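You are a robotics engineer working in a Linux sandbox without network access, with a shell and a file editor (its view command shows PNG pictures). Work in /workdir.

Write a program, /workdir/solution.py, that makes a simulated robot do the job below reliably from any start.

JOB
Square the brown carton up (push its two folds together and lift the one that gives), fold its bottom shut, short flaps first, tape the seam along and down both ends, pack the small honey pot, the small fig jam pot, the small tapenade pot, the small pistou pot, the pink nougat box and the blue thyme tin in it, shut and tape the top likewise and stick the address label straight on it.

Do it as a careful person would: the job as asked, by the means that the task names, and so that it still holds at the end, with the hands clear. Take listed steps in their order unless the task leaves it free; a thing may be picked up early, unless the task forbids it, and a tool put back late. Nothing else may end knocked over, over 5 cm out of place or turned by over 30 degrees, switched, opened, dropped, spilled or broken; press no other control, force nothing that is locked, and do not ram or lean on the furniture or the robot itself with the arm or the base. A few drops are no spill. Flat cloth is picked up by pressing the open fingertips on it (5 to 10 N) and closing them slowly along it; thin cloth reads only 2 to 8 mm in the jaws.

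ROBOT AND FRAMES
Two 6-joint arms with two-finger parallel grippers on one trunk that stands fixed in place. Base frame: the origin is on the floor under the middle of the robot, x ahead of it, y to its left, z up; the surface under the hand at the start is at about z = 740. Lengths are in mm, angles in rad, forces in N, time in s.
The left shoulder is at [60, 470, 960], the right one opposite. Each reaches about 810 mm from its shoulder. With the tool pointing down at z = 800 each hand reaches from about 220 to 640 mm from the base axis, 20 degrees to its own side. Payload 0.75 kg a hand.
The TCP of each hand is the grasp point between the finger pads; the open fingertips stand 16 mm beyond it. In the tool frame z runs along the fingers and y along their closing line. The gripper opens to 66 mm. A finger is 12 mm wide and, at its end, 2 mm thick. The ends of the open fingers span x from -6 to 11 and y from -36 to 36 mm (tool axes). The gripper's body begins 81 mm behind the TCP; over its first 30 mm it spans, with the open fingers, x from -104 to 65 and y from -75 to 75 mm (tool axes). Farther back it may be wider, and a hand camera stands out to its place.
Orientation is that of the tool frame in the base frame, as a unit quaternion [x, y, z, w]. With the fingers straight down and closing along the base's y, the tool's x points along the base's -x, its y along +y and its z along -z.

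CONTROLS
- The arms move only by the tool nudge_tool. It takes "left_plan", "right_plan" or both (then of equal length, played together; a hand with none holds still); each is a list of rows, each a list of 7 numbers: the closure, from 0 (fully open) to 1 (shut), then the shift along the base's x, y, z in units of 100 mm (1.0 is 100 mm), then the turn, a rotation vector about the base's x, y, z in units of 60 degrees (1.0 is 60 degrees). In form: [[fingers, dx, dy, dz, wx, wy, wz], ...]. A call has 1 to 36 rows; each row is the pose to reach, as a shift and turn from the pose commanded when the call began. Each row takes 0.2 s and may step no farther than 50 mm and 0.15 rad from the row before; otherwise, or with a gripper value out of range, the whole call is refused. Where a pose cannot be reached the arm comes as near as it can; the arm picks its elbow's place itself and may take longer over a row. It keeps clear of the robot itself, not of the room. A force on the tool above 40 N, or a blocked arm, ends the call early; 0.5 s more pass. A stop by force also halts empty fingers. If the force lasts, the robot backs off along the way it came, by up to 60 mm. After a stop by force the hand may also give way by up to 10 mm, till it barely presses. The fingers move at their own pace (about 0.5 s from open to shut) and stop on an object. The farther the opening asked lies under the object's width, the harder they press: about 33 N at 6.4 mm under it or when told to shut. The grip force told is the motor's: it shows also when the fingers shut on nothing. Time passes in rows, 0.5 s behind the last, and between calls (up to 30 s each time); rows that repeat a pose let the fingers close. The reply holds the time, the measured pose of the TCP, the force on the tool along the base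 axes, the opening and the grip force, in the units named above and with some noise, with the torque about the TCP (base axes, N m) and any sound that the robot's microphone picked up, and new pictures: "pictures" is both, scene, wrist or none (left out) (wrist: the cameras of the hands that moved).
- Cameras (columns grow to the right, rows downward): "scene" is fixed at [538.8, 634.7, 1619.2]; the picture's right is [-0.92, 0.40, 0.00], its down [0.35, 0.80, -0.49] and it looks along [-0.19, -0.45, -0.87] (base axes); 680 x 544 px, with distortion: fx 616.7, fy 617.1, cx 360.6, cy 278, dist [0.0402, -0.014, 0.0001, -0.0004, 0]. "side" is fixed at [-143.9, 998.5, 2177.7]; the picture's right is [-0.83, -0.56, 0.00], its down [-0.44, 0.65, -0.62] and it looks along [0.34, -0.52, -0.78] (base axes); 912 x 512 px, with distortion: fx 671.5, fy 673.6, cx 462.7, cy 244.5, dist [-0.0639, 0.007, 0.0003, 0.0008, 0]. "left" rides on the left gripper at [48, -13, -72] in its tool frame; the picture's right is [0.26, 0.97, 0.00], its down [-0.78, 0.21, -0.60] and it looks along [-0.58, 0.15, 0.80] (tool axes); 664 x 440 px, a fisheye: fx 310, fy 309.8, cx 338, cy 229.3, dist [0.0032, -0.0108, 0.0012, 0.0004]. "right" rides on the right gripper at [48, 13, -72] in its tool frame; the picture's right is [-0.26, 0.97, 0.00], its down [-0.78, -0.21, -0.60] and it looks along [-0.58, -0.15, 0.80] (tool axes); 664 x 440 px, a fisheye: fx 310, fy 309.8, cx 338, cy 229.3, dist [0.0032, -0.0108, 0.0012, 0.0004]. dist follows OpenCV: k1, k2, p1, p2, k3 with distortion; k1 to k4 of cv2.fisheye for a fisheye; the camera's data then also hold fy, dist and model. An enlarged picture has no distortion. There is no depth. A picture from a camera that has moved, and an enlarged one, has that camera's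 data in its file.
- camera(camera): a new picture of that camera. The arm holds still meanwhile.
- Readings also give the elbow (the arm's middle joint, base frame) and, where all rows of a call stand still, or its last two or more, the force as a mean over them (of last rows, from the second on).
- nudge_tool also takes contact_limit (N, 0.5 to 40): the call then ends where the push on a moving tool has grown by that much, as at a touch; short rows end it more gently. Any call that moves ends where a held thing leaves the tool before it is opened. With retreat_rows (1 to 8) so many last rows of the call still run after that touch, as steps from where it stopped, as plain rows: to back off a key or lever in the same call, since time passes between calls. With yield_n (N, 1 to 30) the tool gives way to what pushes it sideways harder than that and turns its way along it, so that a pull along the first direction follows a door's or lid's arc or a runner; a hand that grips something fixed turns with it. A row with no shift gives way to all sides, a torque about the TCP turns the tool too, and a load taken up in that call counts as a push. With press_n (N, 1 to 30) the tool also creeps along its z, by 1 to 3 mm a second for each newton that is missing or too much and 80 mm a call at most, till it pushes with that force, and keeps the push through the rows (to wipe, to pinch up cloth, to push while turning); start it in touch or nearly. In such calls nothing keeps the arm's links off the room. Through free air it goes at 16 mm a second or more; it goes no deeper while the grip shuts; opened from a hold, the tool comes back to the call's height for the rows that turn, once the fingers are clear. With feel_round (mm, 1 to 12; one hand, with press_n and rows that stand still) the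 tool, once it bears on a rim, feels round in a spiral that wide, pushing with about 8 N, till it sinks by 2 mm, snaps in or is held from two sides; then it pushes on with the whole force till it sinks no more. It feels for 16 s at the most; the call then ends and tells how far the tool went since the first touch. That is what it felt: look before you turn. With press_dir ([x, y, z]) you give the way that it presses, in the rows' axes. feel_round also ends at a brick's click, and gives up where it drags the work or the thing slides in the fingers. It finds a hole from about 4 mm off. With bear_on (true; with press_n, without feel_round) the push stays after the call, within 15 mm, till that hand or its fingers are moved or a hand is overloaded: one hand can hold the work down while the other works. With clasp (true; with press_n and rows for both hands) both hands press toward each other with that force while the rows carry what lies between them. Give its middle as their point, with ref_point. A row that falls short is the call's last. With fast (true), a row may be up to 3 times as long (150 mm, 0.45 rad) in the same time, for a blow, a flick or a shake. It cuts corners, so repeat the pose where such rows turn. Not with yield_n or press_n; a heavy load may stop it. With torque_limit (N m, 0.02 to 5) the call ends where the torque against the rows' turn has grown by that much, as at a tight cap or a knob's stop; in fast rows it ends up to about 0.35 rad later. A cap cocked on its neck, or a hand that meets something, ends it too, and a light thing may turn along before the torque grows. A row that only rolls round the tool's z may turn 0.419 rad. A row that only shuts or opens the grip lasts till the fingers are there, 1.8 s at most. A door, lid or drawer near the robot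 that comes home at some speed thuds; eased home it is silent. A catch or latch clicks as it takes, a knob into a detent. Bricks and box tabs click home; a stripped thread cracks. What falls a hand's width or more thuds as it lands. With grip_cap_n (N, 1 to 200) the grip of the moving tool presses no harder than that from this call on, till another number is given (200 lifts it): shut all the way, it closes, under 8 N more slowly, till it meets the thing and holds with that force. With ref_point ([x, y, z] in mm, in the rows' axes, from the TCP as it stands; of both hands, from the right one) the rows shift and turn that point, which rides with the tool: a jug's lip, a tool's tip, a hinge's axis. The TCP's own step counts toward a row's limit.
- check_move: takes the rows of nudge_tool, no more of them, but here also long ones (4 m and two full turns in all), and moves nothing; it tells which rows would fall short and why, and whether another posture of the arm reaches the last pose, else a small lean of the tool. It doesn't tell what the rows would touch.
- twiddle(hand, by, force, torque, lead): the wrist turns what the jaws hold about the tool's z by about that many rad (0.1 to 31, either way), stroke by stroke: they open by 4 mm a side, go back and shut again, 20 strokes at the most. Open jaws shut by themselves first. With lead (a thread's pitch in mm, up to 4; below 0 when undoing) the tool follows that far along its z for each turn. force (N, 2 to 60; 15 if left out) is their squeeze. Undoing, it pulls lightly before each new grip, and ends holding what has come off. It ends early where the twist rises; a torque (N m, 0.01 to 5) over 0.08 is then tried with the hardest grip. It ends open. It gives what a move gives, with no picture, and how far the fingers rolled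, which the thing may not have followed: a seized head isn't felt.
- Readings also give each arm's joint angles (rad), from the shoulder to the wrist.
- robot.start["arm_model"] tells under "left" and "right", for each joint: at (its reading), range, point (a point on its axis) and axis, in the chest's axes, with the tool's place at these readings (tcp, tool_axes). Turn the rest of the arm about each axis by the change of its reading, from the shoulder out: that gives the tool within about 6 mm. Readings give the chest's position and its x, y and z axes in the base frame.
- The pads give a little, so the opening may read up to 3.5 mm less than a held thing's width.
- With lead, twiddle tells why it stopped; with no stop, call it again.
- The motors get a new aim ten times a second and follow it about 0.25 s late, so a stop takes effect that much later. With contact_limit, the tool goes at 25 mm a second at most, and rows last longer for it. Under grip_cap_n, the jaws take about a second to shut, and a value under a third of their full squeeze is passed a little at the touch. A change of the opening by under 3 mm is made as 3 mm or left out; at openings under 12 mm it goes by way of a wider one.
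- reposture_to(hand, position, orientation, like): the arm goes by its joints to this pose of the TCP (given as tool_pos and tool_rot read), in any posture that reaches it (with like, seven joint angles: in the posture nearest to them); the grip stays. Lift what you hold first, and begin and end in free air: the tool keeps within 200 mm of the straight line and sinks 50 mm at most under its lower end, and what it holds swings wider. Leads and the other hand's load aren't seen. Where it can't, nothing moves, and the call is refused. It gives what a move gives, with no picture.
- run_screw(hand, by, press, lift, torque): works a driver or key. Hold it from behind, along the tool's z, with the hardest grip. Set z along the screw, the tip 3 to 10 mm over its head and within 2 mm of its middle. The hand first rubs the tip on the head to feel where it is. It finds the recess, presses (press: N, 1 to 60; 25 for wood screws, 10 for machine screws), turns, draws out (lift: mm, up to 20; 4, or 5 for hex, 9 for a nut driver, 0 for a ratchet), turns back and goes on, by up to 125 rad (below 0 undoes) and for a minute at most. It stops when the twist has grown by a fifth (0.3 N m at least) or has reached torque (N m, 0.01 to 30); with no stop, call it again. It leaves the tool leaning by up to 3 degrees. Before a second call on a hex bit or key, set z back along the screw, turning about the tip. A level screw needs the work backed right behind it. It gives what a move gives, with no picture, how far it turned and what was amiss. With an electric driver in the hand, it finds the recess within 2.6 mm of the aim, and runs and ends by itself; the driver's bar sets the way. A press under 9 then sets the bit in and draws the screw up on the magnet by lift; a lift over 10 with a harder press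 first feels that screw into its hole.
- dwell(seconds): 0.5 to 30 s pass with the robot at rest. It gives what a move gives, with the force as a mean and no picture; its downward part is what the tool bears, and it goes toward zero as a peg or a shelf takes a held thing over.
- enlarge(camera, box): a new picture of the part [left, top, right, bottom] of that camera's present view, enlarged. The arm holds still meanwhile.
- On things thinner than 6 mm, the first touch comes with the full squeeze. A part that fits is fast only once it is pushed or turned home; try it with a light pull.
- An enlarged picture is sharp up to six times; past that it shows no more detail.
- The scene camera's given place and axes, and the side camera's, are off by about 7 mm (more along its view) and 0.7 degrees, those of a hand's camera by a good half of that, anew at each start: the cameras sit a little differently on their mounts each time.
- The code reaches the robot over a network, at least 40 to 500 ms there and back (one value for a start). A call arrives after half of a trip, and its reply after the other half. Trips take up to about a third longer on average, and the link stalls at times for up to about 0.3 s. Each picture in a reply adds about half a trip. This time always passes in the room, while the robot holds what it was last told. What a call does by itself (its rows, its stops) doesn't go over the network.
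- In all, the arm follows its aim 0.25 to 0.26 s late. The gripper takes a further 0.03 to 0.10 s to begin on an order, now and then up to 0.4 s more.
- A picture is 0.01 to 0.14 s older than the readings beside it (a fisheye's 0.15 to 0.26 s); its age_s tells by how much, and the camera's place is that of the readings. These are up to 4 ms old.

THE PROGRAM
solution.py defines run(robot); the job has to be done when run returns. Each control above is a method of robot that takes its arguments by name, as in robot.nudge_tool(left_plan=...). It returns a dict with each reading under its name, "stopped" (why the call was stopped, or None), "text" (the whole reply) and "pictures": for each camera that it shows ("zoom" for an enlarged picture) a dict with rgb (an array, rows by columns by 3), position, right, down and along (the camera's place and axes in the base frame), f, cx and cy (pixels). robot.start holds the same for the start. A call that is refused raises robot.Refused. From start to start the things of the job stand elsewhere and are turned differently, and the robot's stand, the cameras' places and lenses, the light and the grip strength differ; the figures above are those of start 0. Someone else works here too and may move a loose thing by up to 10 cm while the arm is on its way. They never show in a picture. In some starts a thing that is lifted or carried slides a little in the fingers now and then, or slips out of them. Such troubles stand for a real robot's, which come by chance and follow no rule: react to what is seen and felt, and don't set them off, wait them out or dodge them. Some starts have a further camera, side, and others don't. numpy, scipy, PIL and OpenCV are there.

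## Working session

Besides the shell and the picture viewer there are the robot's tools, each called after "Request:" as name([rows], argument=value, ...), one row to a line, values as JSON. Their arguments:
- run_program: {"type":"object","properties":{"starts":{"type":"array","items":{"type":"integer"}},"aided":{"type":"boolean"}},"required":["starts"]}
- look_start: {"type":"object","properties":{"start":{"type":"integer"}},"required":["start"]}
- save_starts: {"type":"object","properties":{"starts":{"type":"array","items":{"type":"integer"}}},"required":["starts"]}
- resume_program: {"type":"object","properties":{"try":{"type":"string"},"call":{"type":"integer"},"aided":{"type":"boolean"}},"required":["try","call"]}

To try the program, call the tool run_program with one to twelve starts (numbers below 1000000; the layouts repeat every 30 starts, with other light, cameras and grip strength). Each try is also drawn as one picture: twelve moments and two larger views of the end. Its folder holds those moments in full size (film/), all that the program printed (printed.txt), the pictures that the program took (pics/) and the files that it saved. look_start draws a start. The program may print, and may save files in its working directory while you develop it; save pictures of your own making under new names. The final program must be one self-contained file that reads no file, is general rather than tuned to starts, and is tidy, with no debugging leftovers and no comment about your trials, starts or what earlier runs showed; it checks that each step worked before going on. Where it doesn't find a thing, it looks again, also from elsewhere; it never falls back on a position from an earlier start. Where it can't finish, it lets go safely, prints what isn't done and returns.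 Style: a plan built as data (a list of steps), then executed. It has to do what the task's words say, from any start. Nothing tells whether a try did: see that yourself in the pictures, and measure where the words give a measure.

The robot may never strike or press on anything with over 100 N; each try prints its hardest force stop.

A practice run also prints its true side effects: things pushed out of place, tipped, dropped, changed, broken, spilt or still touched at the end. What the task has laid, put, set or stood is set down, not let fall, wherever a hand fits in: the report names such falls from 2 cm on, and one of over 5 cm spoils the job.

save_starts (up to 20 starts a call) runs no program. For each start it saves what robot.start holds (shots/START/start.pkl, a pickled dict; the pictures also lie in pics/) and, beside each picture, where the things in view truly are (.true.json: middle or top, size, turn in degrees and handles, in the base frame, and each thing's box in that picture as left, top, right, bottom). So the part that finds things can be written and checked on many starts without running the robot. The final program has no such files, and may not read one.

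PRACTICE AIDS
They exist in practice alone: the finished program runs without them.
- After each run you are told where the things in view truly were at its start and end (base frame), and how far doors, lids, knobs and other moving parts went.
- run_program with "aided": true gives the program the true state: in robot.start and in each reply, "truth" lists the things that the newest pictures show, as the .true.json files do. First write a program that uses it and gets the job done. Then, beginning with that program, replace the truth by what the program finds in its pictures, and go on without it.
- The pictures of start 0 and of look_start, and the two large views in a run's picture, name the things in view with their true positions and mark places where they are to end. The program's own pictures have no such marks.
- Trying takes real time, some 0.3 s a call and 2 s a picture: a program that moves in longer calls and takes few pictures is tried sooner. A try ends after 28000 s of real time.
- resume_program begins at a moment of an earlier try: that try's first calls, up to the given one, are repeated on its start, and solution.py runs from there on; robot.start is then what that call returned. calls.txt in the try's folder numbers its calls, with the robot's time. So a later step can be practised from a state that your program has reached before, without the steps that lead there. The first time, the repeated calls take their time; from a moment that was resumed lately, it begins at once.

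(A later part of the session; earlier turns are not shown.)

View /workdir/v/a.png

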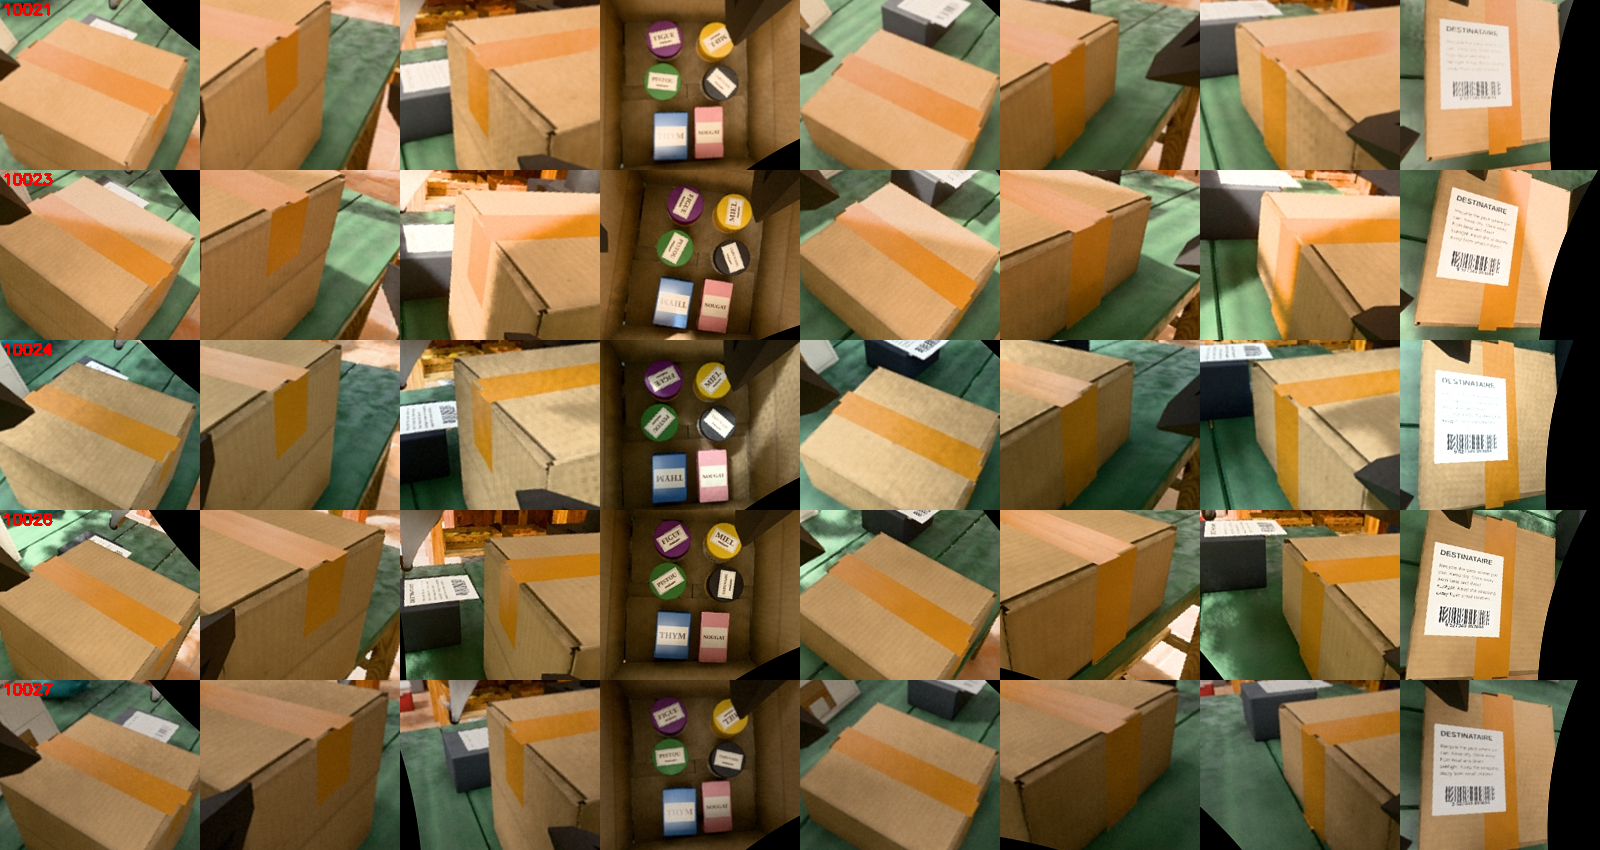

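```bash
cd /workdir; export OMP_NUM_THREADS=1; python3 t81.py 117 10028 10030 10032 10035; wc -l lib/*.py
```

```text
    97 lib/a_geo.py
   194 lib/b_arm.py
   165 lib/c_rig.py
    91 lib/d_things.py
   184 lib/e_sight.py
   376 lib/e_view.py
   227 lib/f_eyes.py
   740 lib/g_job.py
    42 lib/h_plan.py
    10 lib/i_run.py
   158 lib/z_dev.py
  2284 total
```

View /workdir/v/a.png

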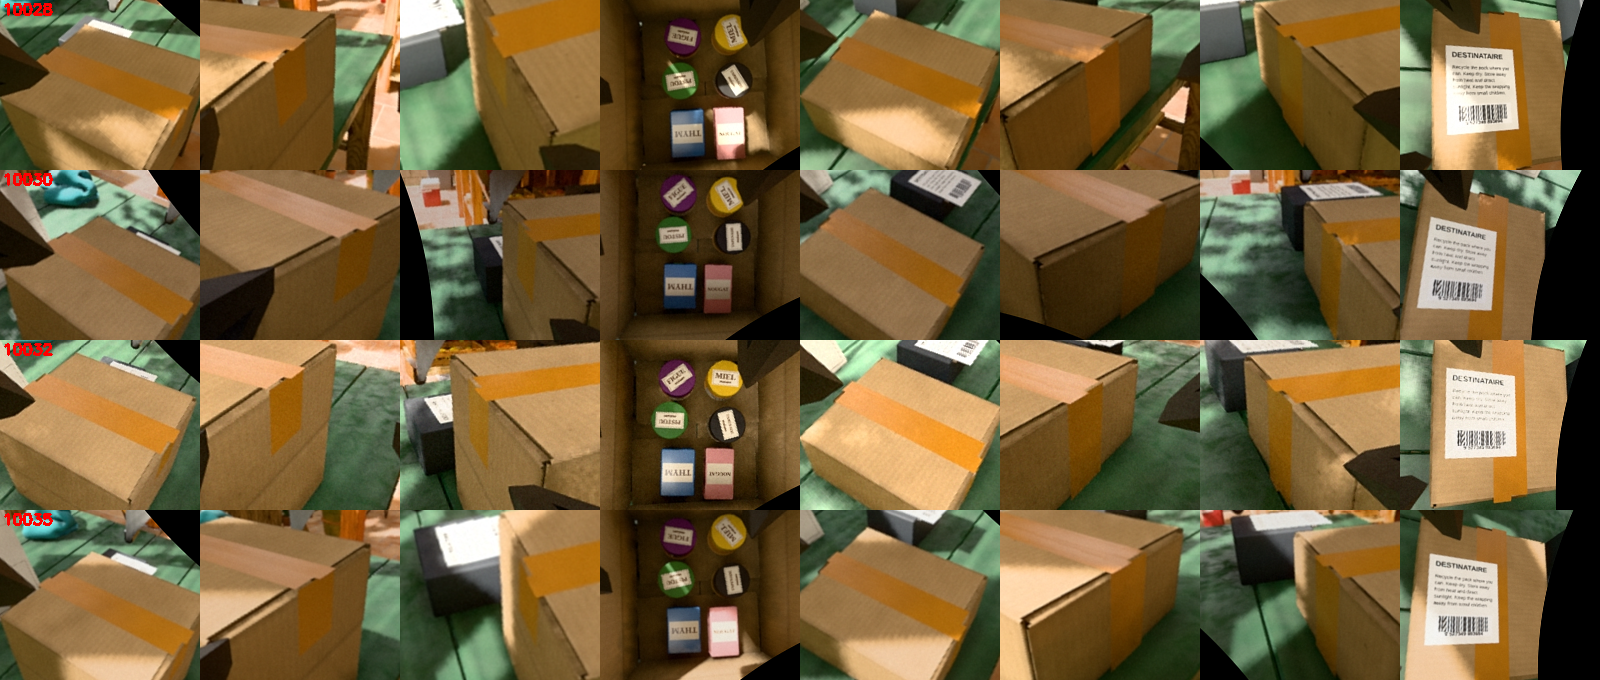

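```bash
cd /workdir; cat lib/b_arm.py lib/c_rig.py
```

```text
# ---------------------------------------------------------------- the arm (joints in rad)

LIMITS = np.array([[-3.054, 3.054], [-1.815, 1.2217], [0.035, 2.75], [-3.054, 3.054], [-1.8326, 2.199], [-3.054, 3.054]])
UPPER, FORE, HAND = vec(59.55, 0, 300), 300.0, 199.7
# The soft joints: sag per N m of the arm's own weight and of a load, and the width of their friction band.
SAG = np.radians([0, .179, .177, .63, .43, 1])
GIVE = np.radians([.47, .216, .252, .73, 1.55, 5.5])
NO_PUSH = np.zeros(6)
BAND, BAND_PER_NM = np.radians([.27, .158, .325, .138, .08, .28]), np.radians([0, .083, .027, 0, 0, 0])


def hinge(axis, a):
    c, s, R = np.cos(a), np.sin(a), np.zeros(np.shape(a) + (3, 3))
    i, j = (axis + 1) % 3, (axis + 2) % 3
    R[..., axis, axis], R[..., i, i], R[..., j, j], R[..., j, i], R[..., i, j] = 1, c, c, s, -s
    return R


def hand_boxes(side, gap):
    """The gripper in its tool frame."""
    parts = {'rail': box((-17, -76, -73), (19, 76, -102)), 'slide': box((-36, -76, -90), (30, 76, -102)),
             'eye': box((40, -13 * side - 12, -72), (64, -13 * side + 12, -94)), 'wrist': box((-32, -40, -102), (38, 40, -225)),
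             'bulge': box((-112, -25, -95), (-78, 25, -139)), 'stem': box((-78, -20, -112), (-32, 20, -139))}
    for s in (-1, 1):
        for k, (z0, z1, x0, x1, y1) in enumerate(((16, 6, -4, 10, 4), (6, -10, -9, 14, 10), (-10, -30, -16, 19, 17), (-30, -73, -26, 27, 25))):
            parts[f'finger{s}{k}'] = box((x0, s * (gap / 2 + 1.3 * k), z0), (x1, s * (gap / 2 + y1), z1))
    return parts


class Arm:
    """One arm's kinematics, and how its true pose differs from the pose that it reads."""

    def __init__(self, name):
        self.name, self.side = name, SIDE[name]
        self.shoulder = vec(60, 470 * self.side, 960)
        self.signs = vec(-self.side, 1, 1, -self.side, 1, -self.side)
        self.errors = np.zeros(18)  # joint zeros (deg), base shift, base tilt (deg), camera shift, camera turn (deg)
        self.sense, self.trim = np.zeros(6), np.zeros(6)
        self.grip, self.push = 0.0, NO_PUSH
        self.q = self.command = self.goal = self.gap = None
        self.unload()

    def unload(self):
        """Nothing is carried: no load (kg, its middle in the tool's frame) and no cargo (points on its skin)."""
        self.load, self.cargo = None, np.zeros((0, 3))

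    def links(self, q):
        """The axes of the six links, the elbow and the wrist; q may hold many postures."""
        R, frames = EYE3, []
        for k, axis in enumerate((2, 1, 1, 2, 1, 2)):
            R = R @ hinge(axis, q[..., k] * self.signs[k])
            frames.append(R)
        elbow = self.shoulder + frames[1] @ UPPER
        return frames, elbow, elbow + FORE * frames[2][..., 2]

    def read_pose(self, q):
        frames, _, wrist = self.links(q)
        return wrist + HAND * frames[5][..., 2], frames[5]

    def read_joints(self, p, R, near=None):
        """Both wrist postures for a pose as read, or the one nearer to the given joints."""
        w = p - HAND * R[:, 2] - self.shoulder
        upper, bend = norm(UPPER), np.arctan2(UPPER[0], UPPER[2])
        c = (w @ w - upper ** 2 - FORE ** 2) / (2 * upper * FORE)
        if abs(c) > 1:
            raise Trouble(f'the {self.name} hand cannot reach {np.round(p)}')
        turn, e = np.arctan2(w[1], w[0]), np.arccos(c)
        lift = np.arctan2(np.hypot(w[0], w[1]), w[2]) - np.arctan2(FORE * np.sin(e), upper + FORE * np.cos(e)) - bend
        M = (hinge(2, turn) @ hinge(1, lift + e + bend)).T @ R
        both = [vec(turn, lift, e + bend, np.arctan2(s * M[1, 2], s * M[0, 2]), s * np.arccos(np.clip(M[2, 2], -1, 1)),
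                    np.arctan2(s * M[2, 1], -s * M[2, 0])) * self.signs for s in (1, -1)]
        return both if near is None else min(both, key=lambda q: abs(q - near)[3:].sum())

    def pose(self, q=None, errors=None):
        """The true pose of the TCP."""
        e = self.errors if errors is None else errors
        p, R = self.read_pose((self.q if q is None else q) + np.radians(e[:6]))
        tilt = expm(np.radians(e[9:12]))
        return self.shoulder + (p - self.shoulder) @ tilt.T + e[6:9], tilt @ R

    def joints(self, p, R, near=None):
        """The joint readings at which the TCP truly has this pose."""
        e, tilt = self.errors, expm(np.radians(self.errors[9:12]))
        return self.read_joints(self.shoulder + (p - e[6:9] - self.shoulder) @ tilt, tilt.T @ R, near) - np.radians(e[:6])

    def tip(self, point=(0, 0, 16)):
        p, R = self.pose()
        return p + R @ vec(*point)

    def lead(self, q, push=NO_PUSH):
        """The joint aim that brings the soft joints to rest at q while the TCP exerts a force and a torque (N, N m)."""
        F, elbow, wrist = self.links(q)
        origins = np.array([self.shoulder, self.shoulder, elbow, wrist, wrist, wrist])
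        axes = np.array([f[:, k] for f, k in zip(F, (2, 1, 1, 2, 1, 2))]) * self.signs[:, None]

        def torque(kg, point, link=5):
            return np.cross(point - origins, axes)[:, 2] * 9.81e-3 * kg * (np.arange(6) <= link)

        own = (torque(.79, self.shoulder + F[1] @ vec(20, 0, 206), 1) + torque(.32, elbow + 105 * F[2][:, 2], 2)
               + torque(.41, elbow + 250 * F[2][:, 2], 3) + torque(.115, wrist + 46 * F[4][:, 2], 4)
               + torque(.55, wrist + F[5] @ vec(-12, 0, 112)))
        load = torque(self.load[0], wrist + F[5] @ (self.load[1] + HAND * Z)) if self.load else 0
        load = load - np.cross(axes, wrist + HAND * F[5][:, 2] - origins) @ push[:3] / 1000 - axes @ push[3:]
        return q - SAG * own - GIVE * load + (BAND + BAND_PER_NM * abs(own + load)) * self.sense - self.trim

    def boxes(self, q=None):
        """The arm as an obstacle."""
        q = self.q if q is None else q
        p, R = self.pose(q)
        F, elbow, _ = self.links(q)
        parts = [(p + R @ c, R, half) for c, _, half in hand_boxes(self.side, 66 * (1 - self.grip)).values()]
        if len(self.cargo):
            parts.append(box(self.cargo.min(0), self.cargo.max(0), p, R))
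        return parts + [box((-30, -42, -30), (30, 42, 325), elbow, F[2]), box((-30, -50, 0), (85, 50, 330), self.shoulder, F[1])]

    def skin(self, q, gap=None):
        """Points all over the hand, its cargo and the forearm, for each posture of q."""
        gap = 66 * (1 - self.grip) if gap is None else gap
        hand = np.vstack([box_skin(b) for b in hand_boxes(self.side, gap).values()] + [self.cargo])
        p, R = self.pose(q)
        F, elbow, _ = self.links(q)
        fore = box_skin(box((-28, -40, 0), (28, 40, 320)), 45)
        return np.concatenate([p[:, None] + hand @ R.transpose(0, 2, 1), elbow[:, None] + fore @ F[3].transpose(0, 2, 1)], 1)

    def room(self, q, boxes, gap=None):
        """The clearance of each posture of q (rows) from each box (columns)."""
        points = self.skin(q, gap)
        middle = points.mean(1)
        reach = norm(points - middle[:, None]).max(1)
        out = np.array([box_distance(middle, b) - reach for b in boxes]).T
        for k, b in enumerate(boxes):
            near = out[:, k] < 40
            if near.any():
                out[near, k] = box_distance(points[near], b).min(1)
        return out

    def follow(self, poses, q):
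        out = []
        for w in poses:
            q = self.joints(w[0], w[1], q)
            out.append(q)
        return np.array(out)

    def posture_for(self, poses):
        """Joints for the first pose from which the others follow well inside the joints' ranges."""
        def margin(q):
            Q = self.follow(poses, q)
            ends = np.minimum(Q - LIMITS[:, 0], LIMITS[:, 1] - Q)[:, 3:].min()
            jump = abs(np.diff(Q, axis=0, prepend=Q[:1])).max()
            return min(ends, abs(Q[:, 4]).min(), 2.2 - jump, .35) - .02 * abs(q - self.q).max()
        return max(self.joints(*poses[0][:2]), key=margin)

    def route(self, goal, boxes, margin=22):
        """Postures that lead to the goal on straight joint moves, clear of the boxes."""
        ends = np.array([self.q, goal])
        own = np.minimum(margin, self.room(ends, boxes) - 2)

        def free(a, b, first, last):
            t = np.linspace(0, 1, int(abs((b - a) * [3, 3, 3, 1.5, 1.5, 1]).max() / .12) + 3)[:, None]
            Q = a + (b - a) * t
            need = np.full((len(Q), len(boxes)), float(margin))
            p = self.pose(Q)[0]
            for k, used in ((0, first), (1, last)):
                if used:
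                    need = np.minimum(need, own[k] + .12 * norm(p - p[-k])[:, None])
            return (self.room(Q, boxes) >= need).all()

        if free(*ends, True, True):
            return [goal]
        rng = np.random.default_rng(0)
        for count in (120, 400):
            t = np.clip(rng.uniform(-.3, 1.3, (count, 1)), 0, 1)
            spread = rng.uniform(.1, 1, (count, 1)) * [.45, .45, .45, .7, .7, .7]
            nodes = ends[0] + (ends[1] - ends[0]) * t + (rng.normal(size=(count, 6)) - [0, .7, 0, 0, 0, 0]) * spread
            nodes = np.clip(nodes, LIMITS[:, 0] + .1, LIMITS[:, 1] - .1)
            nodes = np.vstack([ends, nodes[self.room(nodes, boxes).min(1) > margin + 3]])
            cost, checked = norm((nodes[:, None] - nodes) * [2, 2, 2, 1, 1, 1]) ** 1.2 + .5, set()
            for _ in range(count):
                length, before = dijkstra(cost, indices=0, return_predecessors=True)
                if np.isinf(length[1]):
                    break
                path = [1]
                while path[0]:
                    path.insert(0, before[path[0]])
                for i, j in zip(path, path[1:]):
                    if (i, j) not in checked and not free(nodes[i], nodes[j], i == 0, j == 1):
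                        cost[i, j] = cost[j, i] = np.inf
                        break
                    checked.add((i, j))
                else:
                    return list(nodes[path[1:]])
        raise Trouble(f'no free way for the {self.name} arm')


# ---------------------------------------------------------------- moving both arms

class Rig:
    """Moves the arms by their true poses. A waypoint is (position, axes[, closure[, push]]); None keeps a part as it is."""

    def __init__(self, robot):
        self.robot, self.last = robot, {}
        self.arms = {h: Arm(h) for h in HANDS}
        self.things = {'table': [box((150, -1000, 600), (1100, 1000, TABLE))],
                       'stand': [box((-200, -620, 700), (165, 620, 833)), box((-290, -60, 833), (-180, 60, 1700))],
                       'shoulders': [box((-65, -65, -127), (65, 65, 30), arm.shoulder) for arm in self.arms.values()],
                       'card': [box((650, -400, TABLE), (900, 200, 1050))]}
        self.note(robot.start)
        self.forget_goals(HANDS)

    def note(self, reply):
        self.last.update(reply)
        for h, arm in self.arms.items():
            R = Rotation.from_quat(self.last[h + '_tool_rot']).as_matrix()
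            arm.q = arm.read_joints(vec(*self.last[h + '_tool_pos']), R, np.delete(self.last[h + '_joint angles'], 2))
            arm.gap = self.last[h + '_finger_gap']

    def call(self, name, **args):
        try:
            reply = getattr(self.robot, name)(**args)
        except self.robot.Refused as why:
            raise Trouble(f'{name} was refused: {why}')
        self.note(reply)
        return reply

    def move(self, name, ends, **args):
        """Call a control that takes the hands to these commanded poses. Notes a stop, and a load that has left the fingers."""
        gaps, reply = {h: self.arms[h].gap for h in ends}, self.call(name, **args)
        stopped = reply['stopped'] or 'out of reach' * ('out of reach' in reply['text'])
        for h, command in ends.items():
            self.arms[h].command = command
        if stopped:
            self.call('dwell', seconds=1)
            self.forget_goals(HANDS if reply['stopped'] else ends)
            for h in ends:
                if self.arms[h].gap < gaps[h] - 8:
                    self.arms[h].unload()
            raise Trouble(f'a move was stopped: {stopped}')

    def forget_goals(self, hands):
        """Take the hands to be at rest where they are, sagging below their commanded poses."""
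        for h in hands:
            arm = self.arms[h]
            arm.sense[:], arm.trim[:] = 0, 0
            arm.command, arm.goal, arm.push = arm.read_pose(arm.lead(arm.q)), arm.pose(), NO_PUSH

    def obstacles(self, hand=None, but=()):
        boxes = [b for name, boxes in self.things.items() if name not in but for b in boxes]
        return boxes + (self.arms[OTHER[hand]].boxes() if hand else [])

    def ease(self, hand, poses, but=(), also=()):
        """How well a hand can follow these poses: 0 at best, less the nearer it gets to things or to its joints' ends."""
        arm = self.arms[hand]
        try:
            Q = arm.follow(poses, arm.posture_for(poses))
        except Trouble:
            return -99
        room = arm.room(Q, [*self.obstacles(but=('table', *but)), *also], 66 * (1 - poses[0][2])).min()
        margins = vec(np.minimum(Q - LIMITS[:, 0], LIMITS[:, 1] - Q).min(), abs(Q[:, 4]).min(), Q[:, 2].min() - .45,
                      1.7 - abs(np.diff(Q, axis=0, prepend=Q[:1])).max(), room / 40)
        return -(np.maximum(0, .4 - margins) ** 2).sum()

    def travel(self, hand, *poses, wrist=None):
        """Go round everything to the first pose, in a posture that suits the others too."""
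        arm, grip = self.arms[hand], poses[0][2]
        if grip > arm.grip:
            self.go(**{hand: (None, None, grip)})
        arm.sense[:], arm.trim[:] = 0, 0
        goal = arm.posture_for(poses) if wrist is None else arm.joints(*poses[0][:2])[wrist]
        way = arm.route(goal, self.obstacles(hand))
        while way:
            p = arm.pose(np.linspace(arm.q, way[0], 15))[0]
            if norm(p - np.linspace(p[0], p[-1], 15)).max() > 130 or p[:, 2].min() < min(p[0, 2], p[-1, 2]) - 30:
                way.insert(0, (arm.q + way[0]) / 2)
                continue
            q = arm.lead(way.pop(0))
            p, R = arm.read_pose(q)
            self.move('reposture_to', {hand: (p, R)}, hand=hand, position=p.tolist(),
                      orientation=Rotation.from_matrix(R).as_quat().tolist(), like=np.insert(q, 2, 0).tolist())
            arm.goal, arm.push = arm.pose(), NO_PUSH
        arm.goal = poses[0][:2]
        if grip < arm.grip:
            self.go(**{hand: (None, None, grip)})

    def rows(self, ways, step, turn, start='goal'):
        """Cut the hands' waypoints into rows that are played together."""
        now = {h: (*getattr(self.arms[h], start), self.arms[h].grip, self.arms[h].push) for h in ways}
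        rows = {h: [] for h in ways}
        for k in range(max(map(len, ways.values()))):
            to, turns, n = {}, {}, 1
            for h, way in ways.items():
                w = (*way[min(k, len(way) - 1)], None, None)
                to[h] = tuple(old if new is None else new for old, new in zip(now[h], w))
                turns[h] = logm(to[h][1] @ now[h][1].T)
                n = max(n, norm(to[h][0] - now[h][0]) / step, np.degrees(norm(turns[h])) / turn, norm(to[h][3] - now[h][3]) / 3)
            for h in ways:
                (p, R, _, push), n = now[h], np.ceil(n)
                rows[h] += [(p + (to[h][0] - p) * t, expm(turns[h] * t) @ R, to[h][2], push + (to[h][3] - push) * t)
                            for t in np.arange(1, n + 1) / n]
            now = to
        return rows

    def go(self, step=25, turn=6, hold=0, limits=None, **ways):
        """Move through waypoints on straight lines."""
        rows = self.rows({h: w if isinstance(w, list) else [w] for h, w in ways.items()}, step, turn)
        commands = {}
        for h in ways:
            arm, commands[h] = self.arms[h], []
            rows[h] += rows[h][-1:] * hold
            q = arm.joints(*arm.goal, arm.q)
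            for p, R, grip, push in rows[h]:
                q, old = arm.joints(p, R, q), q
                arm.sense = np.clip(arm.sense + (q - old) / np.radians(.04), -1, 1)
                commands[h].append((*arm.read_pose(arm.lead(q, push)), grip))
        commands = self.rows(commands, 48, 8.3, 'command')
        for first in range(0, len(commands[h]), 36):
            plans, ends = {}, {}
            for h in ways:
                arm, part = self.arms[h], commands[h][first:first + 36]
                plans[h + '_plan'] = [[float(grip), *((p - arm.command[0]) / 100).tolist(),
                                       *(logm(R @ arm.command[1].T) / np.radians(60)).tolist()] for p, R, grip, _ in part]
                ends[h], arm.grip = part[-1][:2], part[-1][2]
            self.move('nudge_tool', ends, **plans, **(limits or {}))
        for h in ways:
            self.arms[h].goal, self.arms[h].push = rows[h][-1][:2], rows[h][-1][3]

    def shift(self, hand, by, grip=None, **options):
        self.go(**{hand: (self.arms[hand].goal[0] + by, None, grip, NO_PUSH)}, **options)

    def lag(self, hand, point=(0, 0, 0)):
        """Where a point of the tool is, from where it was sent: a hand that meets something stays behind."""
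        (p, R), (goal, axes) = self.arms[hand].pose(), self.arms[hand].goal
        return p - goal + (R - axes) @ point

    def withdraw(self, hand):
        """Let go of anything but a load, and draw the hand back along its fingers or upward till it is clear."""
        arm, boxes, options = self.arms[hand], self.obstacles(hand), []
        p, R = arm.pose()
        squeezing = not len(arm.cargo) and arm.gap > 66 * (1 - arm.grip) + 1
        self.go(**{hand: (p, R, max(0, 1 - (arm.gap + 12) / 66) if squeezing else arm.grip, NO_PUSH)}, hold=2)
        for way in (-R[:, 2], unit(1.01 * Z - R[:, 2]), Z):
            poses, room = [], []
            while len(poses) < 12 and (not room or room[-1] < 35):
                pose = (p + 20 * way * len(poses), R)
                try:
                    room.append(arm.room(arm.follow([pose], arm.q), boxes).min())
                except Trouble:
                    break
                poses.append(pose)
            options.append((min(room[1:] or room) + min(room[-1], 35) - len(room) / 4, poses[-1]))
        self.go(**{hand: max(options, key=lambda o: o[0])[1]}, step=12)

    def settle(self, *hands):
        """Take out what the hands are off their goals in free air."""
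        for h in hands:
            arm = self.arms[h]
            arm.trim += .8 * (arm.q - arm.joints(*arm.goal, arm.q))
        self.go(**{h: (None, None) for h in hands})
```

```bash
cd /workdir; sed -n 1,400p lib/g_job.py
```

```text
# ---------------------------------------------------------------- the work

SQUARED_Y = -14  # where the carton stands once it is squared
GUN_ROLL = [(0, 0, 0), (8, 3, 0), (16, 6, 0), (30, 10, -3), (45, 15, -6), (60, 22, -10), (70, 30, -14)]  # from lying to held
GUN_CREEP = vec(8, 0, 0)  # how far the gun works its way out of the grip while taping
LANDING, TOP_END = 91, 93  # how far from the seam's middle the roller comes down on it and leaves it
LEG_START, LEG_END, LEG_PRESS = 25, 53, 5.6  # the roller's way on an end wall, below its height on the seam, and its push
TURNING_PITCHES = [(41, -49), (-49, 41), (41, 41), (-49, -49), (20, 20), (0, 0), (-25, -25)]  # of a hand that takes a thing up and sets it down
LABEL_ASIDE = 38  # from the seam to the label's middle


class Job(Eyes):
    """The steps of the job. Each looks before it acts, and checks what it has done."""

    level = 0  # how much higher than expected the right hand has felt the flat carton
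    holding = False  # whether the left hand lies on the carton's flaps
    labelled = False  # whether the label has been brought to the carton
    gun_home, stowed = None, True  # where the tape gun belongs, and whether it has been left there
    nod = slid = 0  # how far the tape gun has turned and slid in the grip
    veer = 0  # how far its roller has been seen to veer aside on the far end
    sway = drift = 0  # how far the carton's top has swayed aside on the open flaps below, and how much of that along the seam
    doubted = None  # a place at which one of the goods was not made out from close by

    def attempt(self, title, method, args):
        """Do a step. If it fails, take the hands back, look at the carton again and try anew. Tells whether it worked."""
        for again in range(5):
            try:
                if again:
                    self.recover()
                getattr(self, method)(**args)
                return True
            except Trouble as trouble:
                print(f'Could not {title}: {trouble}.')
        return False

    def recover(self):
        free = ['right'] if self.holding else HANDS
        for h in free:
            self.withdraw(h)
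        if self.carton and not self.holding:
            self.see_carton('left')

    def give_up(self):
        """Put the tape gun down if it is held, and take the hands away."""
        acts = [(self.put_gun, ())] * (self.arms['right'].load is not None) + [(self.withdraw, (h,)) for h in HANDS] + [(self.park, (HANDS,))]
        for act, args in acts:
            try:
                act(*args)
            except Trouble as trouble:
                print(f'While letting go: {trouble}.')

    def park(self, hands):
        for h in hands:
            self.travel(h, tip_at(vec(340, 340 * SIDE[h], 980), DOWN, 0))

    def pinch_flap(self, hand, pose):
        """Slide the half-open fingers over a flap's edge and shut them on it."""
        self.go(**{hand: (*pose[:2], .5)}, step=16)
        self.go(**{hand: (*pose[:2], 1)}, hold=2)
        if not 1 < self.arms[hand].gap < 6:
            raise Trouble(f'the {hand} hand missed the flap')

    # ------------------------------------------------------------ squaring

    def squaring(self, place, along, angle, press=0, bend=0, off=(0, 0), up=(0, 0)):
        """Both hands at the folds of the carton, which lay flat at this place and is open by an angle. The right one presses
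        toward the wall's foot and bends the creases; the left one holds against it and slides the carton toward the table's middle."""
        origin, axes = frame(place)
        slide = (SQUARED_Y - place[1]) * np.interp(angle, (20, 60), (0, 1))
        force = press * vec(0, cos(angle), -sin(angle)) + bend * vec(0, sin(angle), cos(angle))
        against = force[1] - .4 * force[2] * np.interp(angle, (15, 25, 60, 70, 86), (0, 1, 1, 0, -.5))
        left = vec(along, LONG + CARD * sin(angle) + off[0] + slide, 2.5 + up[0])
        right = vec(along, slide - LONG - 2 * WIDE * cos(angle) - off[1], CARD - .4 + 2 * WIDE * sin(angle) + up[1] + self.level)
        tilts = np.interp(angle, (30, 60, 84), (17, 22, 28)), np.interp(angle, (10, 45, 87, 112), (14, 35, 40, 32))
        return {'left': tip_at(origin + axes @ left, axes @ rot(X, -tilts[0]) @ aim(-Z, -Y), 1, (9, 0, 16), axes @ (-max(against, 0) * Y)),
                'right': tip_at(origin + axes @ right, axes @ rot(X, tilts[1]) @ DOWN, 0, (0, -33, 16), axes @ force)}

    def squaring_ease(self, place, along):
        way = [self.squaring(place, along, 2, off=(7, 7))] + [self.squaring(place, along, a) for a in (12, 20, 32, 50, 86)]
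        rim = box_skin(flat_boxes(place)[0], 15)
        room = min(box_distance(rim, b).min() for b in self.obstacles(but=('table', 'carton')))
        return sum(self.ease(h, [w[h] for w in way], ['carton']) for h in HANDS) - max(0, .4 - room / 40) ** 2

    def slide_flat(self):
        """Slide the flat carton, by two fingertips on it, to where the hands get at both its folds."""
        options = [(vec(x, y, 0), along) for x in (360, 380, 400) for y in range(50, 160, 10) for along in (0, -25)]
        goal, self.along = max(options, key=lambda o: self.squaring_ease(*o) - abs(o[0] - (405, 90, 0)).sum() / 5000 + o[1] / 5000)
        for _ in range(4):
            place = self.see_flat()
            if (abs(place - goal) < (10, 6, 2.5)).all():
                return

            def tips(t, up=0, force=0):
                out = {}
                for h, y in (('left', 20), ('right', -220)):
                    a, b, p = (origin + axes @ vec(0, y, 12 + up) for origin, axes in map(frame, (place, goal, place + t * (goal - place))))
                    out[h] = tip_at(p, rot(X, -8 * SIDE[h]) @ DOWN, 1, force=force * (.4 * (t > 0) * (b - a) / max(norm(b - a), 5) - Z))
                return out

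            for h in HANDS:
                self.travel(h, tips(0, 70)[h], tips(1)[h])
            self.go(**tips(0), step=15)
            self.go(**tips(0, 0, 9))
            self.level = np.clip(self.lag('right')[2], -2.5, 2.5)
            self.go(**{h: [tips(t, 0, 9)[h] for t in (.02, .25, .5, .75, 1)] for h in HANDS}, step=8)
            self.go(**{h: [tips(1)[h], tips(1, 70)[h]] for h in HANDS}, step=15)
            self.flat, self.things['carton'] = goal, flat_boxes(goal)
        raise Trouble('the flat carton does not slide into place')

    def square(self):
        """Push the two folds together, lift the right one, and bend the walls on past square so that they stay."""
        def hands(*state, **more):
            return self.squaring(self.flat, self.along, *state, **more)

        def opening(*angles):
            way = [hands(a, np.interp(a, (60, 86, 95, 102, 112, 125), (16, 25, 25, 15, 8, 3)), .089 * min(a, 62) + cos(a)) for a in angles]
            return {h: [w[h] for w in way] for h in HANDS}

        def in_folds():
            return sum(norm(self.lag(h)[1:]) for h in HANDS) < 10

        for h in HANDS:
            self.travel(h, hands(2, off=(7, 7), up=(60, 60))[h], *opening(12, 50, 86, 135)[h])
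        self.go(**hands(2, off=(7, 7), up=(6, 5)), step=12)
        self.settle(*HANDS)
        self.go(**hands(2, off=(7, 7)), step=3)
        self.go(**hands(2), step=3)
        self.go(**hands(2, 16), hold=1)
        caught = in_folds()
        if caught:
            self.go(**opening(7), step=3, hold=1)
            self.go(**opening(12, 20, 30), step=6)
        if not in_folds():
            back = [hands(a) for a in (30, 20, 10) if caught] + [hands(4), hands(4, off=(8, 8)), hands(4, off=(8, 8), up=(60, 60))]
            self.go(**{h: [w[h] for w in back] for h in HANDS}, step=10)
            self.slide_flat()
            self.level += 1 if caught else -1.5
            raise Trouble('the flat carton does not open')
        self.go(**opening(45, 60, 72, 86), step=8)
        self.go(left=hands(86, off=(14, 0), up=(3, 0))['left'], right=opening(94)['right'], step=5)
        self.go(left=[hands(86, off=(y, 0), up=(z, 0))['left'] for y, z in ((18, 45), (95, 150), (190, 230))])
        self.go(right=opening(102, 112, 125, 135.5)['right'], step=8)
        self.call('dwell', seconds=7)
        self.go(right=[hands(a, 0, bend, up=(0, up))['right'] for a, bend, up in ((130, 3, 1), (115, 1, 1), (100, 0, 2), (90, 0, 3), (78, 0, 4))], step=6)
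        self.go(right=hands(76, off=(0, 20), up=(0, 50))['right'], step=12)
        self.expect(Carton((self.flat[0], SQUARED_Y), rot(Z, self.flat[2]) @ LYING))
        if abs(self.see_carton('left').skew) > 18:
            raise Trouble('the carton does not stay square')

    # ------------------------------------------------------------ moving the carton

    def tip(self, place, axes, contact):
        """Clasp the carton by its sides, lift it a little, tip it by a quarter turn and set it down at a place."""
        start = self.carton
        if start.axes[:, 2] @ axes[:, 2] > .7:
            return
        across = np.round(start.axes.T @ Y * .7)
        half, before = abs(across @ vec(LONG, WIDE, 0)) + 1.5, start.axes @ across
        yaw = wrap(heading(axes @ across) - heading(before))
        turn = np.degrees(logm(rot(Z, -yaw) @ axes @ start.axes.T) @ before)
        down = -Z * np.sign(start.axes[2, 2] + axes[2, 2])

        def hands(t, up=0, out=0, force=0):
            carton = start.but(start.middle[:2] + t * (place - start.middle[:2]), rot(Z, yaw * t) @ rot(before, turn * t) @ start.axes)
            p, side, eye = carton.at(*contact) + up * Z, carton.axes @ across, carton.axes @ down
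            lean = 11 * eye[2]
            return {'left': tip_at(p + (half + out) * side, aim(-cos(lean) * side - sin(lean) * eye, eye), 0, force=-force * side),
                    'right': tip_at(p - (half + out) * side, aim(cos(11) * side - sin(11) * Z, -Z), 1, force=force * side)}

        way = [hands(0, 0, 0, 10)] + [hands(t, 15, 0, 10) for t in np.linspace(0, 1, 10)] + [hands(1, 0, 0, 10)]
        for h in HANDS:
            self.travel(h, hands(0, 15, 25)[h], *[w[h] for w in way])
        self.go(**hands(0, 0, 3), step=10)
        self.guesses = [start.but(place, axes)]
        self.go(**way[0])
        self.go(**way[1], step=12)
        self.go(**{h: [w[h] for w in way[2:]] for h in HANDS}, step=12, turn=5)
        self.go(**hands(1))
        self.go(**hands(1, 15, 25), step=10)
        self.expect(self.guesses.pop())
        self.see_carton('left')

    def other_end(self):
        """From here on, work on the end that is still open."""
        self.expect(Carton(self.carton.middle, self.carton.axes @ rot(Y, 180), lower=90))
        self.drift = 0

    def swing(self, place):
        """Take the carton by a long flap and turn it till its seam runs away from the robot."""
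        start = self.carton

        def hand(t, back=0, grip=1, up=0):
            carton = start.but(start.middle[:2] + t * (place - start.middle[:2]), rot(Z, (1 - t) * heading(start.axes[:, 0])))
            crease, axes = carton.flap('left')
            R = carton.axes @ rot(Y, 15 - 37 * t) @ DOWN
            return tip_at(crease + 66 * axes[:, 1] - back * R[:, 2] + up * Z, R, grip)

        self.park(['right'])
        self.travel('left', hand(0, 55, .5), hand(.5), hand(1))
        self.pinch_flap('left', hand(0))
        self.go(left=[hand(t, up=2) for t in np.linspace(0, 1, 6)] + [hand(1)], step=12, turn=4)
        self.go(left=hand(1, 0, .6), hold=2)
        self.go(left=[hand(1, 42, .6), (hand(1, 42)[0] + vec(-20, 50, 10), None)])
        self.expect(start.but(place, EYE3))
        self.see_carton('left')

    def push(self, hand, wall, place, slope):
        """Push the upright carton by a wall to a place, with the tips of an open hand that slopes down toward it."""
        start = self.carton

        def at(t, out=0, up=0, force=0):
            carton = start.but(start.middle[:2] + t * (place - start.middle[:2]), rot(Z, heading(start.axes[:, 0]) * max(0, 1 - 2 * t)))
            middle, axes, _ = carton.wall(wall)
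            away = axes[:, 2]
            return tip_at(middle + (CARD / 2 + out) * away + (24 + up) * Z, aim(-cos(slope) * away - sin(slope) * Z, -Z), 0, (-2, 0, 16), -force * away)

        self.travel(hand, at(0, 25, 25), at(0), at(1))
        self.go(**{hand: [at(0, 5)] + [at(t, force=2) for t in (.25, .5, 1)]}, step=8)
        self.go(**{hand: at(1, 25, 25)})
        self.expect(start.but(place, EYE3))
        self.see_carton(hand)

    def shove(self, hand, place, slope):
        """Push the carton sideways to a place, unless it is there, and then away from the robot if it has come too near."""
        if norm(self.carton.middle[:2] - place) < 20 and self.carton.middle[0] > place[0] - 12:
            return
        self.park([OTHER[hand]])
        self.push(hand, hand, place, slope)
        if self.carton.middle[0] < place[0] - 9:
            self.push(hand, 'near', vec(place[0], self.carton.middle[1]), 62)
        if norm(self.carton.middle[:2] - place) > 20:
            raise Trouble('the carton does not slide into place')

    # ------------------------------------------------------------ the flaps

    def spread(self):
        """Bend the left flap a little outward: the carton has stood on it, and the short flaps catch on it if it leans in."""
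        carton = self.carton

        def pinch(angle, back=0, grip=1, force=0):
            crease, axes = carton.flap('left', angle)
            return tip_at(crease + (66 + back) * axes[:, 1], carton.axes @ rot(X, angle) @ DOWN, grip, force=force * axes[:, 2])

        self.travel('left', pinch(0, 60, .5), pinch(0), pinch(-16))
        self.pinch_flap('left', pinch(carton.flaps['left']))
        self.go(left=pinch(-16, force=1), step=6, hold=2)
        self.go(left=[pinch(-3), pinch(-3, 0, .5)], step=6, hold=2)
        self.go(left=pinch(-3, 60, .5))
        self.expect(carton.but(left=-3))
        if self.see_carton('left').flaps['left'] > 1.5:
            raise Trouble('the left flap still leans in')

    def fold_short(self, most, tilts, lean, aside):
        """Push both short flaps in at once, on past level, so that they stay well bent. The left hand takes the far one.
        Tilts, lean and aside give, over the flaps' angle, how each hand stands to get there."""
        carton = self.carton

        def hand(h, angle, off=3, up=65):
            name = 'far' if h == 'left' else 'near'
            crease, axes = carton.flap(name, angle)
            out, side = carton.wall(name)[1][:, 2], carton.axes[:, 1] * SIDE[h]
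            tilt, over, along = (np.interp(angle, (0, 45, 80, most), row[h]) for row in (tilts, lean, aside))
            back = cos(tilt) * (cos(over) * Z + sin(over) * side) + sin(tilt) * out
            return tip_at(crease + up * axes[:, 1] + off * axes[:, 2] + along * side, aim(-back, -out), 1, (9 if angle < tilt + 45 else 4, 0, 16))

        def both(angles, *more):
            return {h: [hand(h, a, *more) for a in angles] for h in HANDS}

        for h in HANDS:
            self.travel(h, hand(h, 0, 16, 105 if tilts[h][0] < 20 else 80), *both((0, 60, most))[h])
        self.go(**both([0], 14), step=10)
        self.go(**both(np.linspace(0, most, 10)), step=8, hold=1)
        rest = .58 * (most - 9)
        self.go(**both(np.linspace(most, rest - 12, 6)), step=10)
        self.go(**both([rest - 20], 25, 85))
        self.expect(carton.but(far=rest, near=rest, skew=0))
        seen = self.see_carton('left')
        if min(seen.flaps['far'], seen.flaps['near']) < 35:
            raise Trouble('the short flaps do not stay bent')

    def holder(self, x, y, z, force=0, along=0, grip=0):
        """The left hand lying low across the carton's end, its fingertips at this place above the creases."""
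        axes = self.carton.axes
        return tip_at(self.carton.at(x, y, RIM + z), axes @ aim(-sin(60) * Y - cos(60) * Z, Z), grip, (0, 0, 16), axes @ vec(along, 0, -force))

    def fold_long(self, tilt, most, eye):
        """Hold the short flaps down, fold each long flap over them by its end, and leave the left hand lying on both."""
        carton = self.carton

        def presser(z):
            R = carton.axes @ rot(X, max(0, z - 50) * .3) @ aim(-Z, Y)
            return tip_at(carton.at(0, -20 - max(0, z - 65) / 2, RIM + z), R, 0)

        def pinch(h, angle, back=0, grip=1):
            crease, axes = carton.flap(h, angle)
            R = carton.axes @ rot(X, angle * SIDE[h]) @ aim(sin(tilt) * X - cos(tilt) * Z, eye * Z)
            return tip_at(crease + 70 * axes[:, 1] - 78 * carton.axes[:, 0] - back * R[:, 2], R, grip)

        def fold(h):
            first = carton.flaps[h]
            self.travel(h, pinch(h, first, 65, .5), *[pinch(h, a) for a in (first, 40, most)])
            self.pinch_flap(h, pinch(h, first))
            self.go(**{h: [pinch(h, a) for a in np.linspace(first, most, 6)[1:]]}, step=10)

        def on_flap(angle, off=3):
            return self.holder(15, WIDE + 2 - 60 * sin(angle) + off * cos(angle), 60 * cos(angle) + off * sin(angle))

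        rest, short_free = carton.flaps['left'], carton.flaps['right'] < 20
        if short_free:
            self.travel('right', presser(120), presser(0))
            self.go(right=[presser(90), presser(65)])
            self.go(right=presser(-10), step=10)
            self.expect(carton.but(far=96, near=96))
            fold('left')
            rest = max(rest, .58 * (most - 9))
            self.go(left=[pinch('left', most - 15), pinch('left', rest)], step=10)
            self.go(left=pinch('left', rest, 0, .6), hold=2)
            self.go(left=pinch('left', rest, 65, .6))
            self.expect(self.carton.but(left=rest))
        self.travel('left', on_flap(rest, 50), on_flap(90))
        self.go(left=[on_flap(rest, 8)] + [on_flap(a) for a in np.linspace(rest, 90, 5)] + [self.holder(15, 37, 3, 6)], step=10)
        self.expect(self.carton.but(left=89))
        if short_free:
            self.go(right=[presser(5), presser(65), presser(90), presser(120)])
        fold('right')
        height = 72 * cos(most) / sin(most) + 2
        self.go(left=[self.holder(15, 37, 3), self.holder(15, 35, height + 20), self.holder(15, -25, height + 16), self.holder(15, -25, height)], step=10)
        self.go(right=pinch('right', most, 0, .85), hold=2)
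        self.go(right=[pinch('right', most, 38, .85), (pinch('right', most, 38)[0] + vec(-8, -25, 50), None)])
        self.hold_down()
        self.see_carton('right')
        self.holding = True

    def hold_down(self):
        self.go(left=[self.holder(12, -18, 3), self.holder(12, -18, 3, 10)], step=5, hold=1)
        if self.lag('left')[2] > 16:
            raise Trouble('the flaps do not go down')
        self.expect(self.carton.but(far=90, near=90, left=90, right=90))

    # ------------------------------------------------------------ the tape

    def gun_pose(self, roll, pitch, yaw, up=0, aside=0):
        """The right hand with the gun at its place on the table, rolled onto its belly and raised by its handle."""
        origin, axes = frame(self.gun)
        G = axes @ rot(Z, yaw) @ rot(Y, pitch) @ rot(X, roll)
        origin = origin + axes @ vec(-min(10, roll), aside, up - (GUN_RIM @ G.T)[:, 2].min())
        return origin + G @ GUN_HOLD, G @ GUN_GRIP

    def take_gun(self):
        arm = self.arms['right']
        if arm.load:
            self.put_gun()
        self.see_gun(self.gun, (110, 110, 45), 320)
        p, R = self.gun_pose(0, 0, 0)
        self.travel('right', (p + 90 * Z, R, .3), (p, R))
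        self.go(right=(p + 55 * Z, R))
        self.settle('right')
        seen = place_gun(self.view('right'), self.gun, (12, 12, 4))
        if seen is None:
            raise Trouble('the tape gun is not where it was')
        if self.gun_home is None or self.stowed and norm((seen - self.gun_home)[:2]) > 35:
            self.gun_home = seen
        self.gun, self.stowed = seen, False
        p, R = self.gun_pose(0, 0, 0)
        self.go(right=[(p + 30 * Z, R), (p, R)], step=12)
        self.go(right=(p, R, 1), hold=3, limits={'grip_cap_n': 200})
        if not 18 < arm.gap < 28:
            raise Trouble('the hand missed the tape gun')
        del self.things['gun']
        self.nod = self.slid = 0
        arm.cargo = (np.vstack([box_skin(b) for b in GUN_BOXES]) - GUN_HOLD) @ GUN_GRIP
        self.go(right=[self.gun_pose(*r) for r in GUN_ROLL[1:]], step=10, turn=4)
        arm.load = .4, GUN_GRIP.T @ vec(85, 15, -3)
        self.go(right=self.gun_pose(75, 35, -14, 100), step=10)
        self.gun = self.gun_home - GUN_CREEP

    def put_gun(self):
        arm = self.arms['right']
        self.go(right=self.gun_pose(*GUN_ROLL[-1], 25), step=15)
        self.go(right=self.gun_pose(*GUN_ROLL[-1]), step=6)
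        arm.unload()
        self.go(right=[self.gun_pose(*r) for r in GUN_ROLL[-2::-1]], step=10, turn=4)
        self.go(right=(None, None, .3), hold=2)
        self.shift('right', 90 * Z)
        self.things['gun'] = gun_boxes(self.gun)

    def stow_gun(self):
        """Put the tape gun down, and see that it lies where it belongs."""
        if not self.arms['right'].load:
            self.take_gun()
        self.put_gun()
        self.see_gun(self.gun, (110, 110, 45), 320)
        self.stowed = norm((self.gun - self.gun_home)[:2]) < 35 and abs(self.gun - self.gun_home)[2] < 20
        if not self.stowed:
            raise Trouble('the tape gun is not back in its place')

    def roller(self, x, z, pitch, along=0, down=0):
        """The right hand with the gun's roller at this place on the seam, where it pushes along it and down.
        Under load the gun twists, nods and slides in the grip, and the hand makes up for that."""
```

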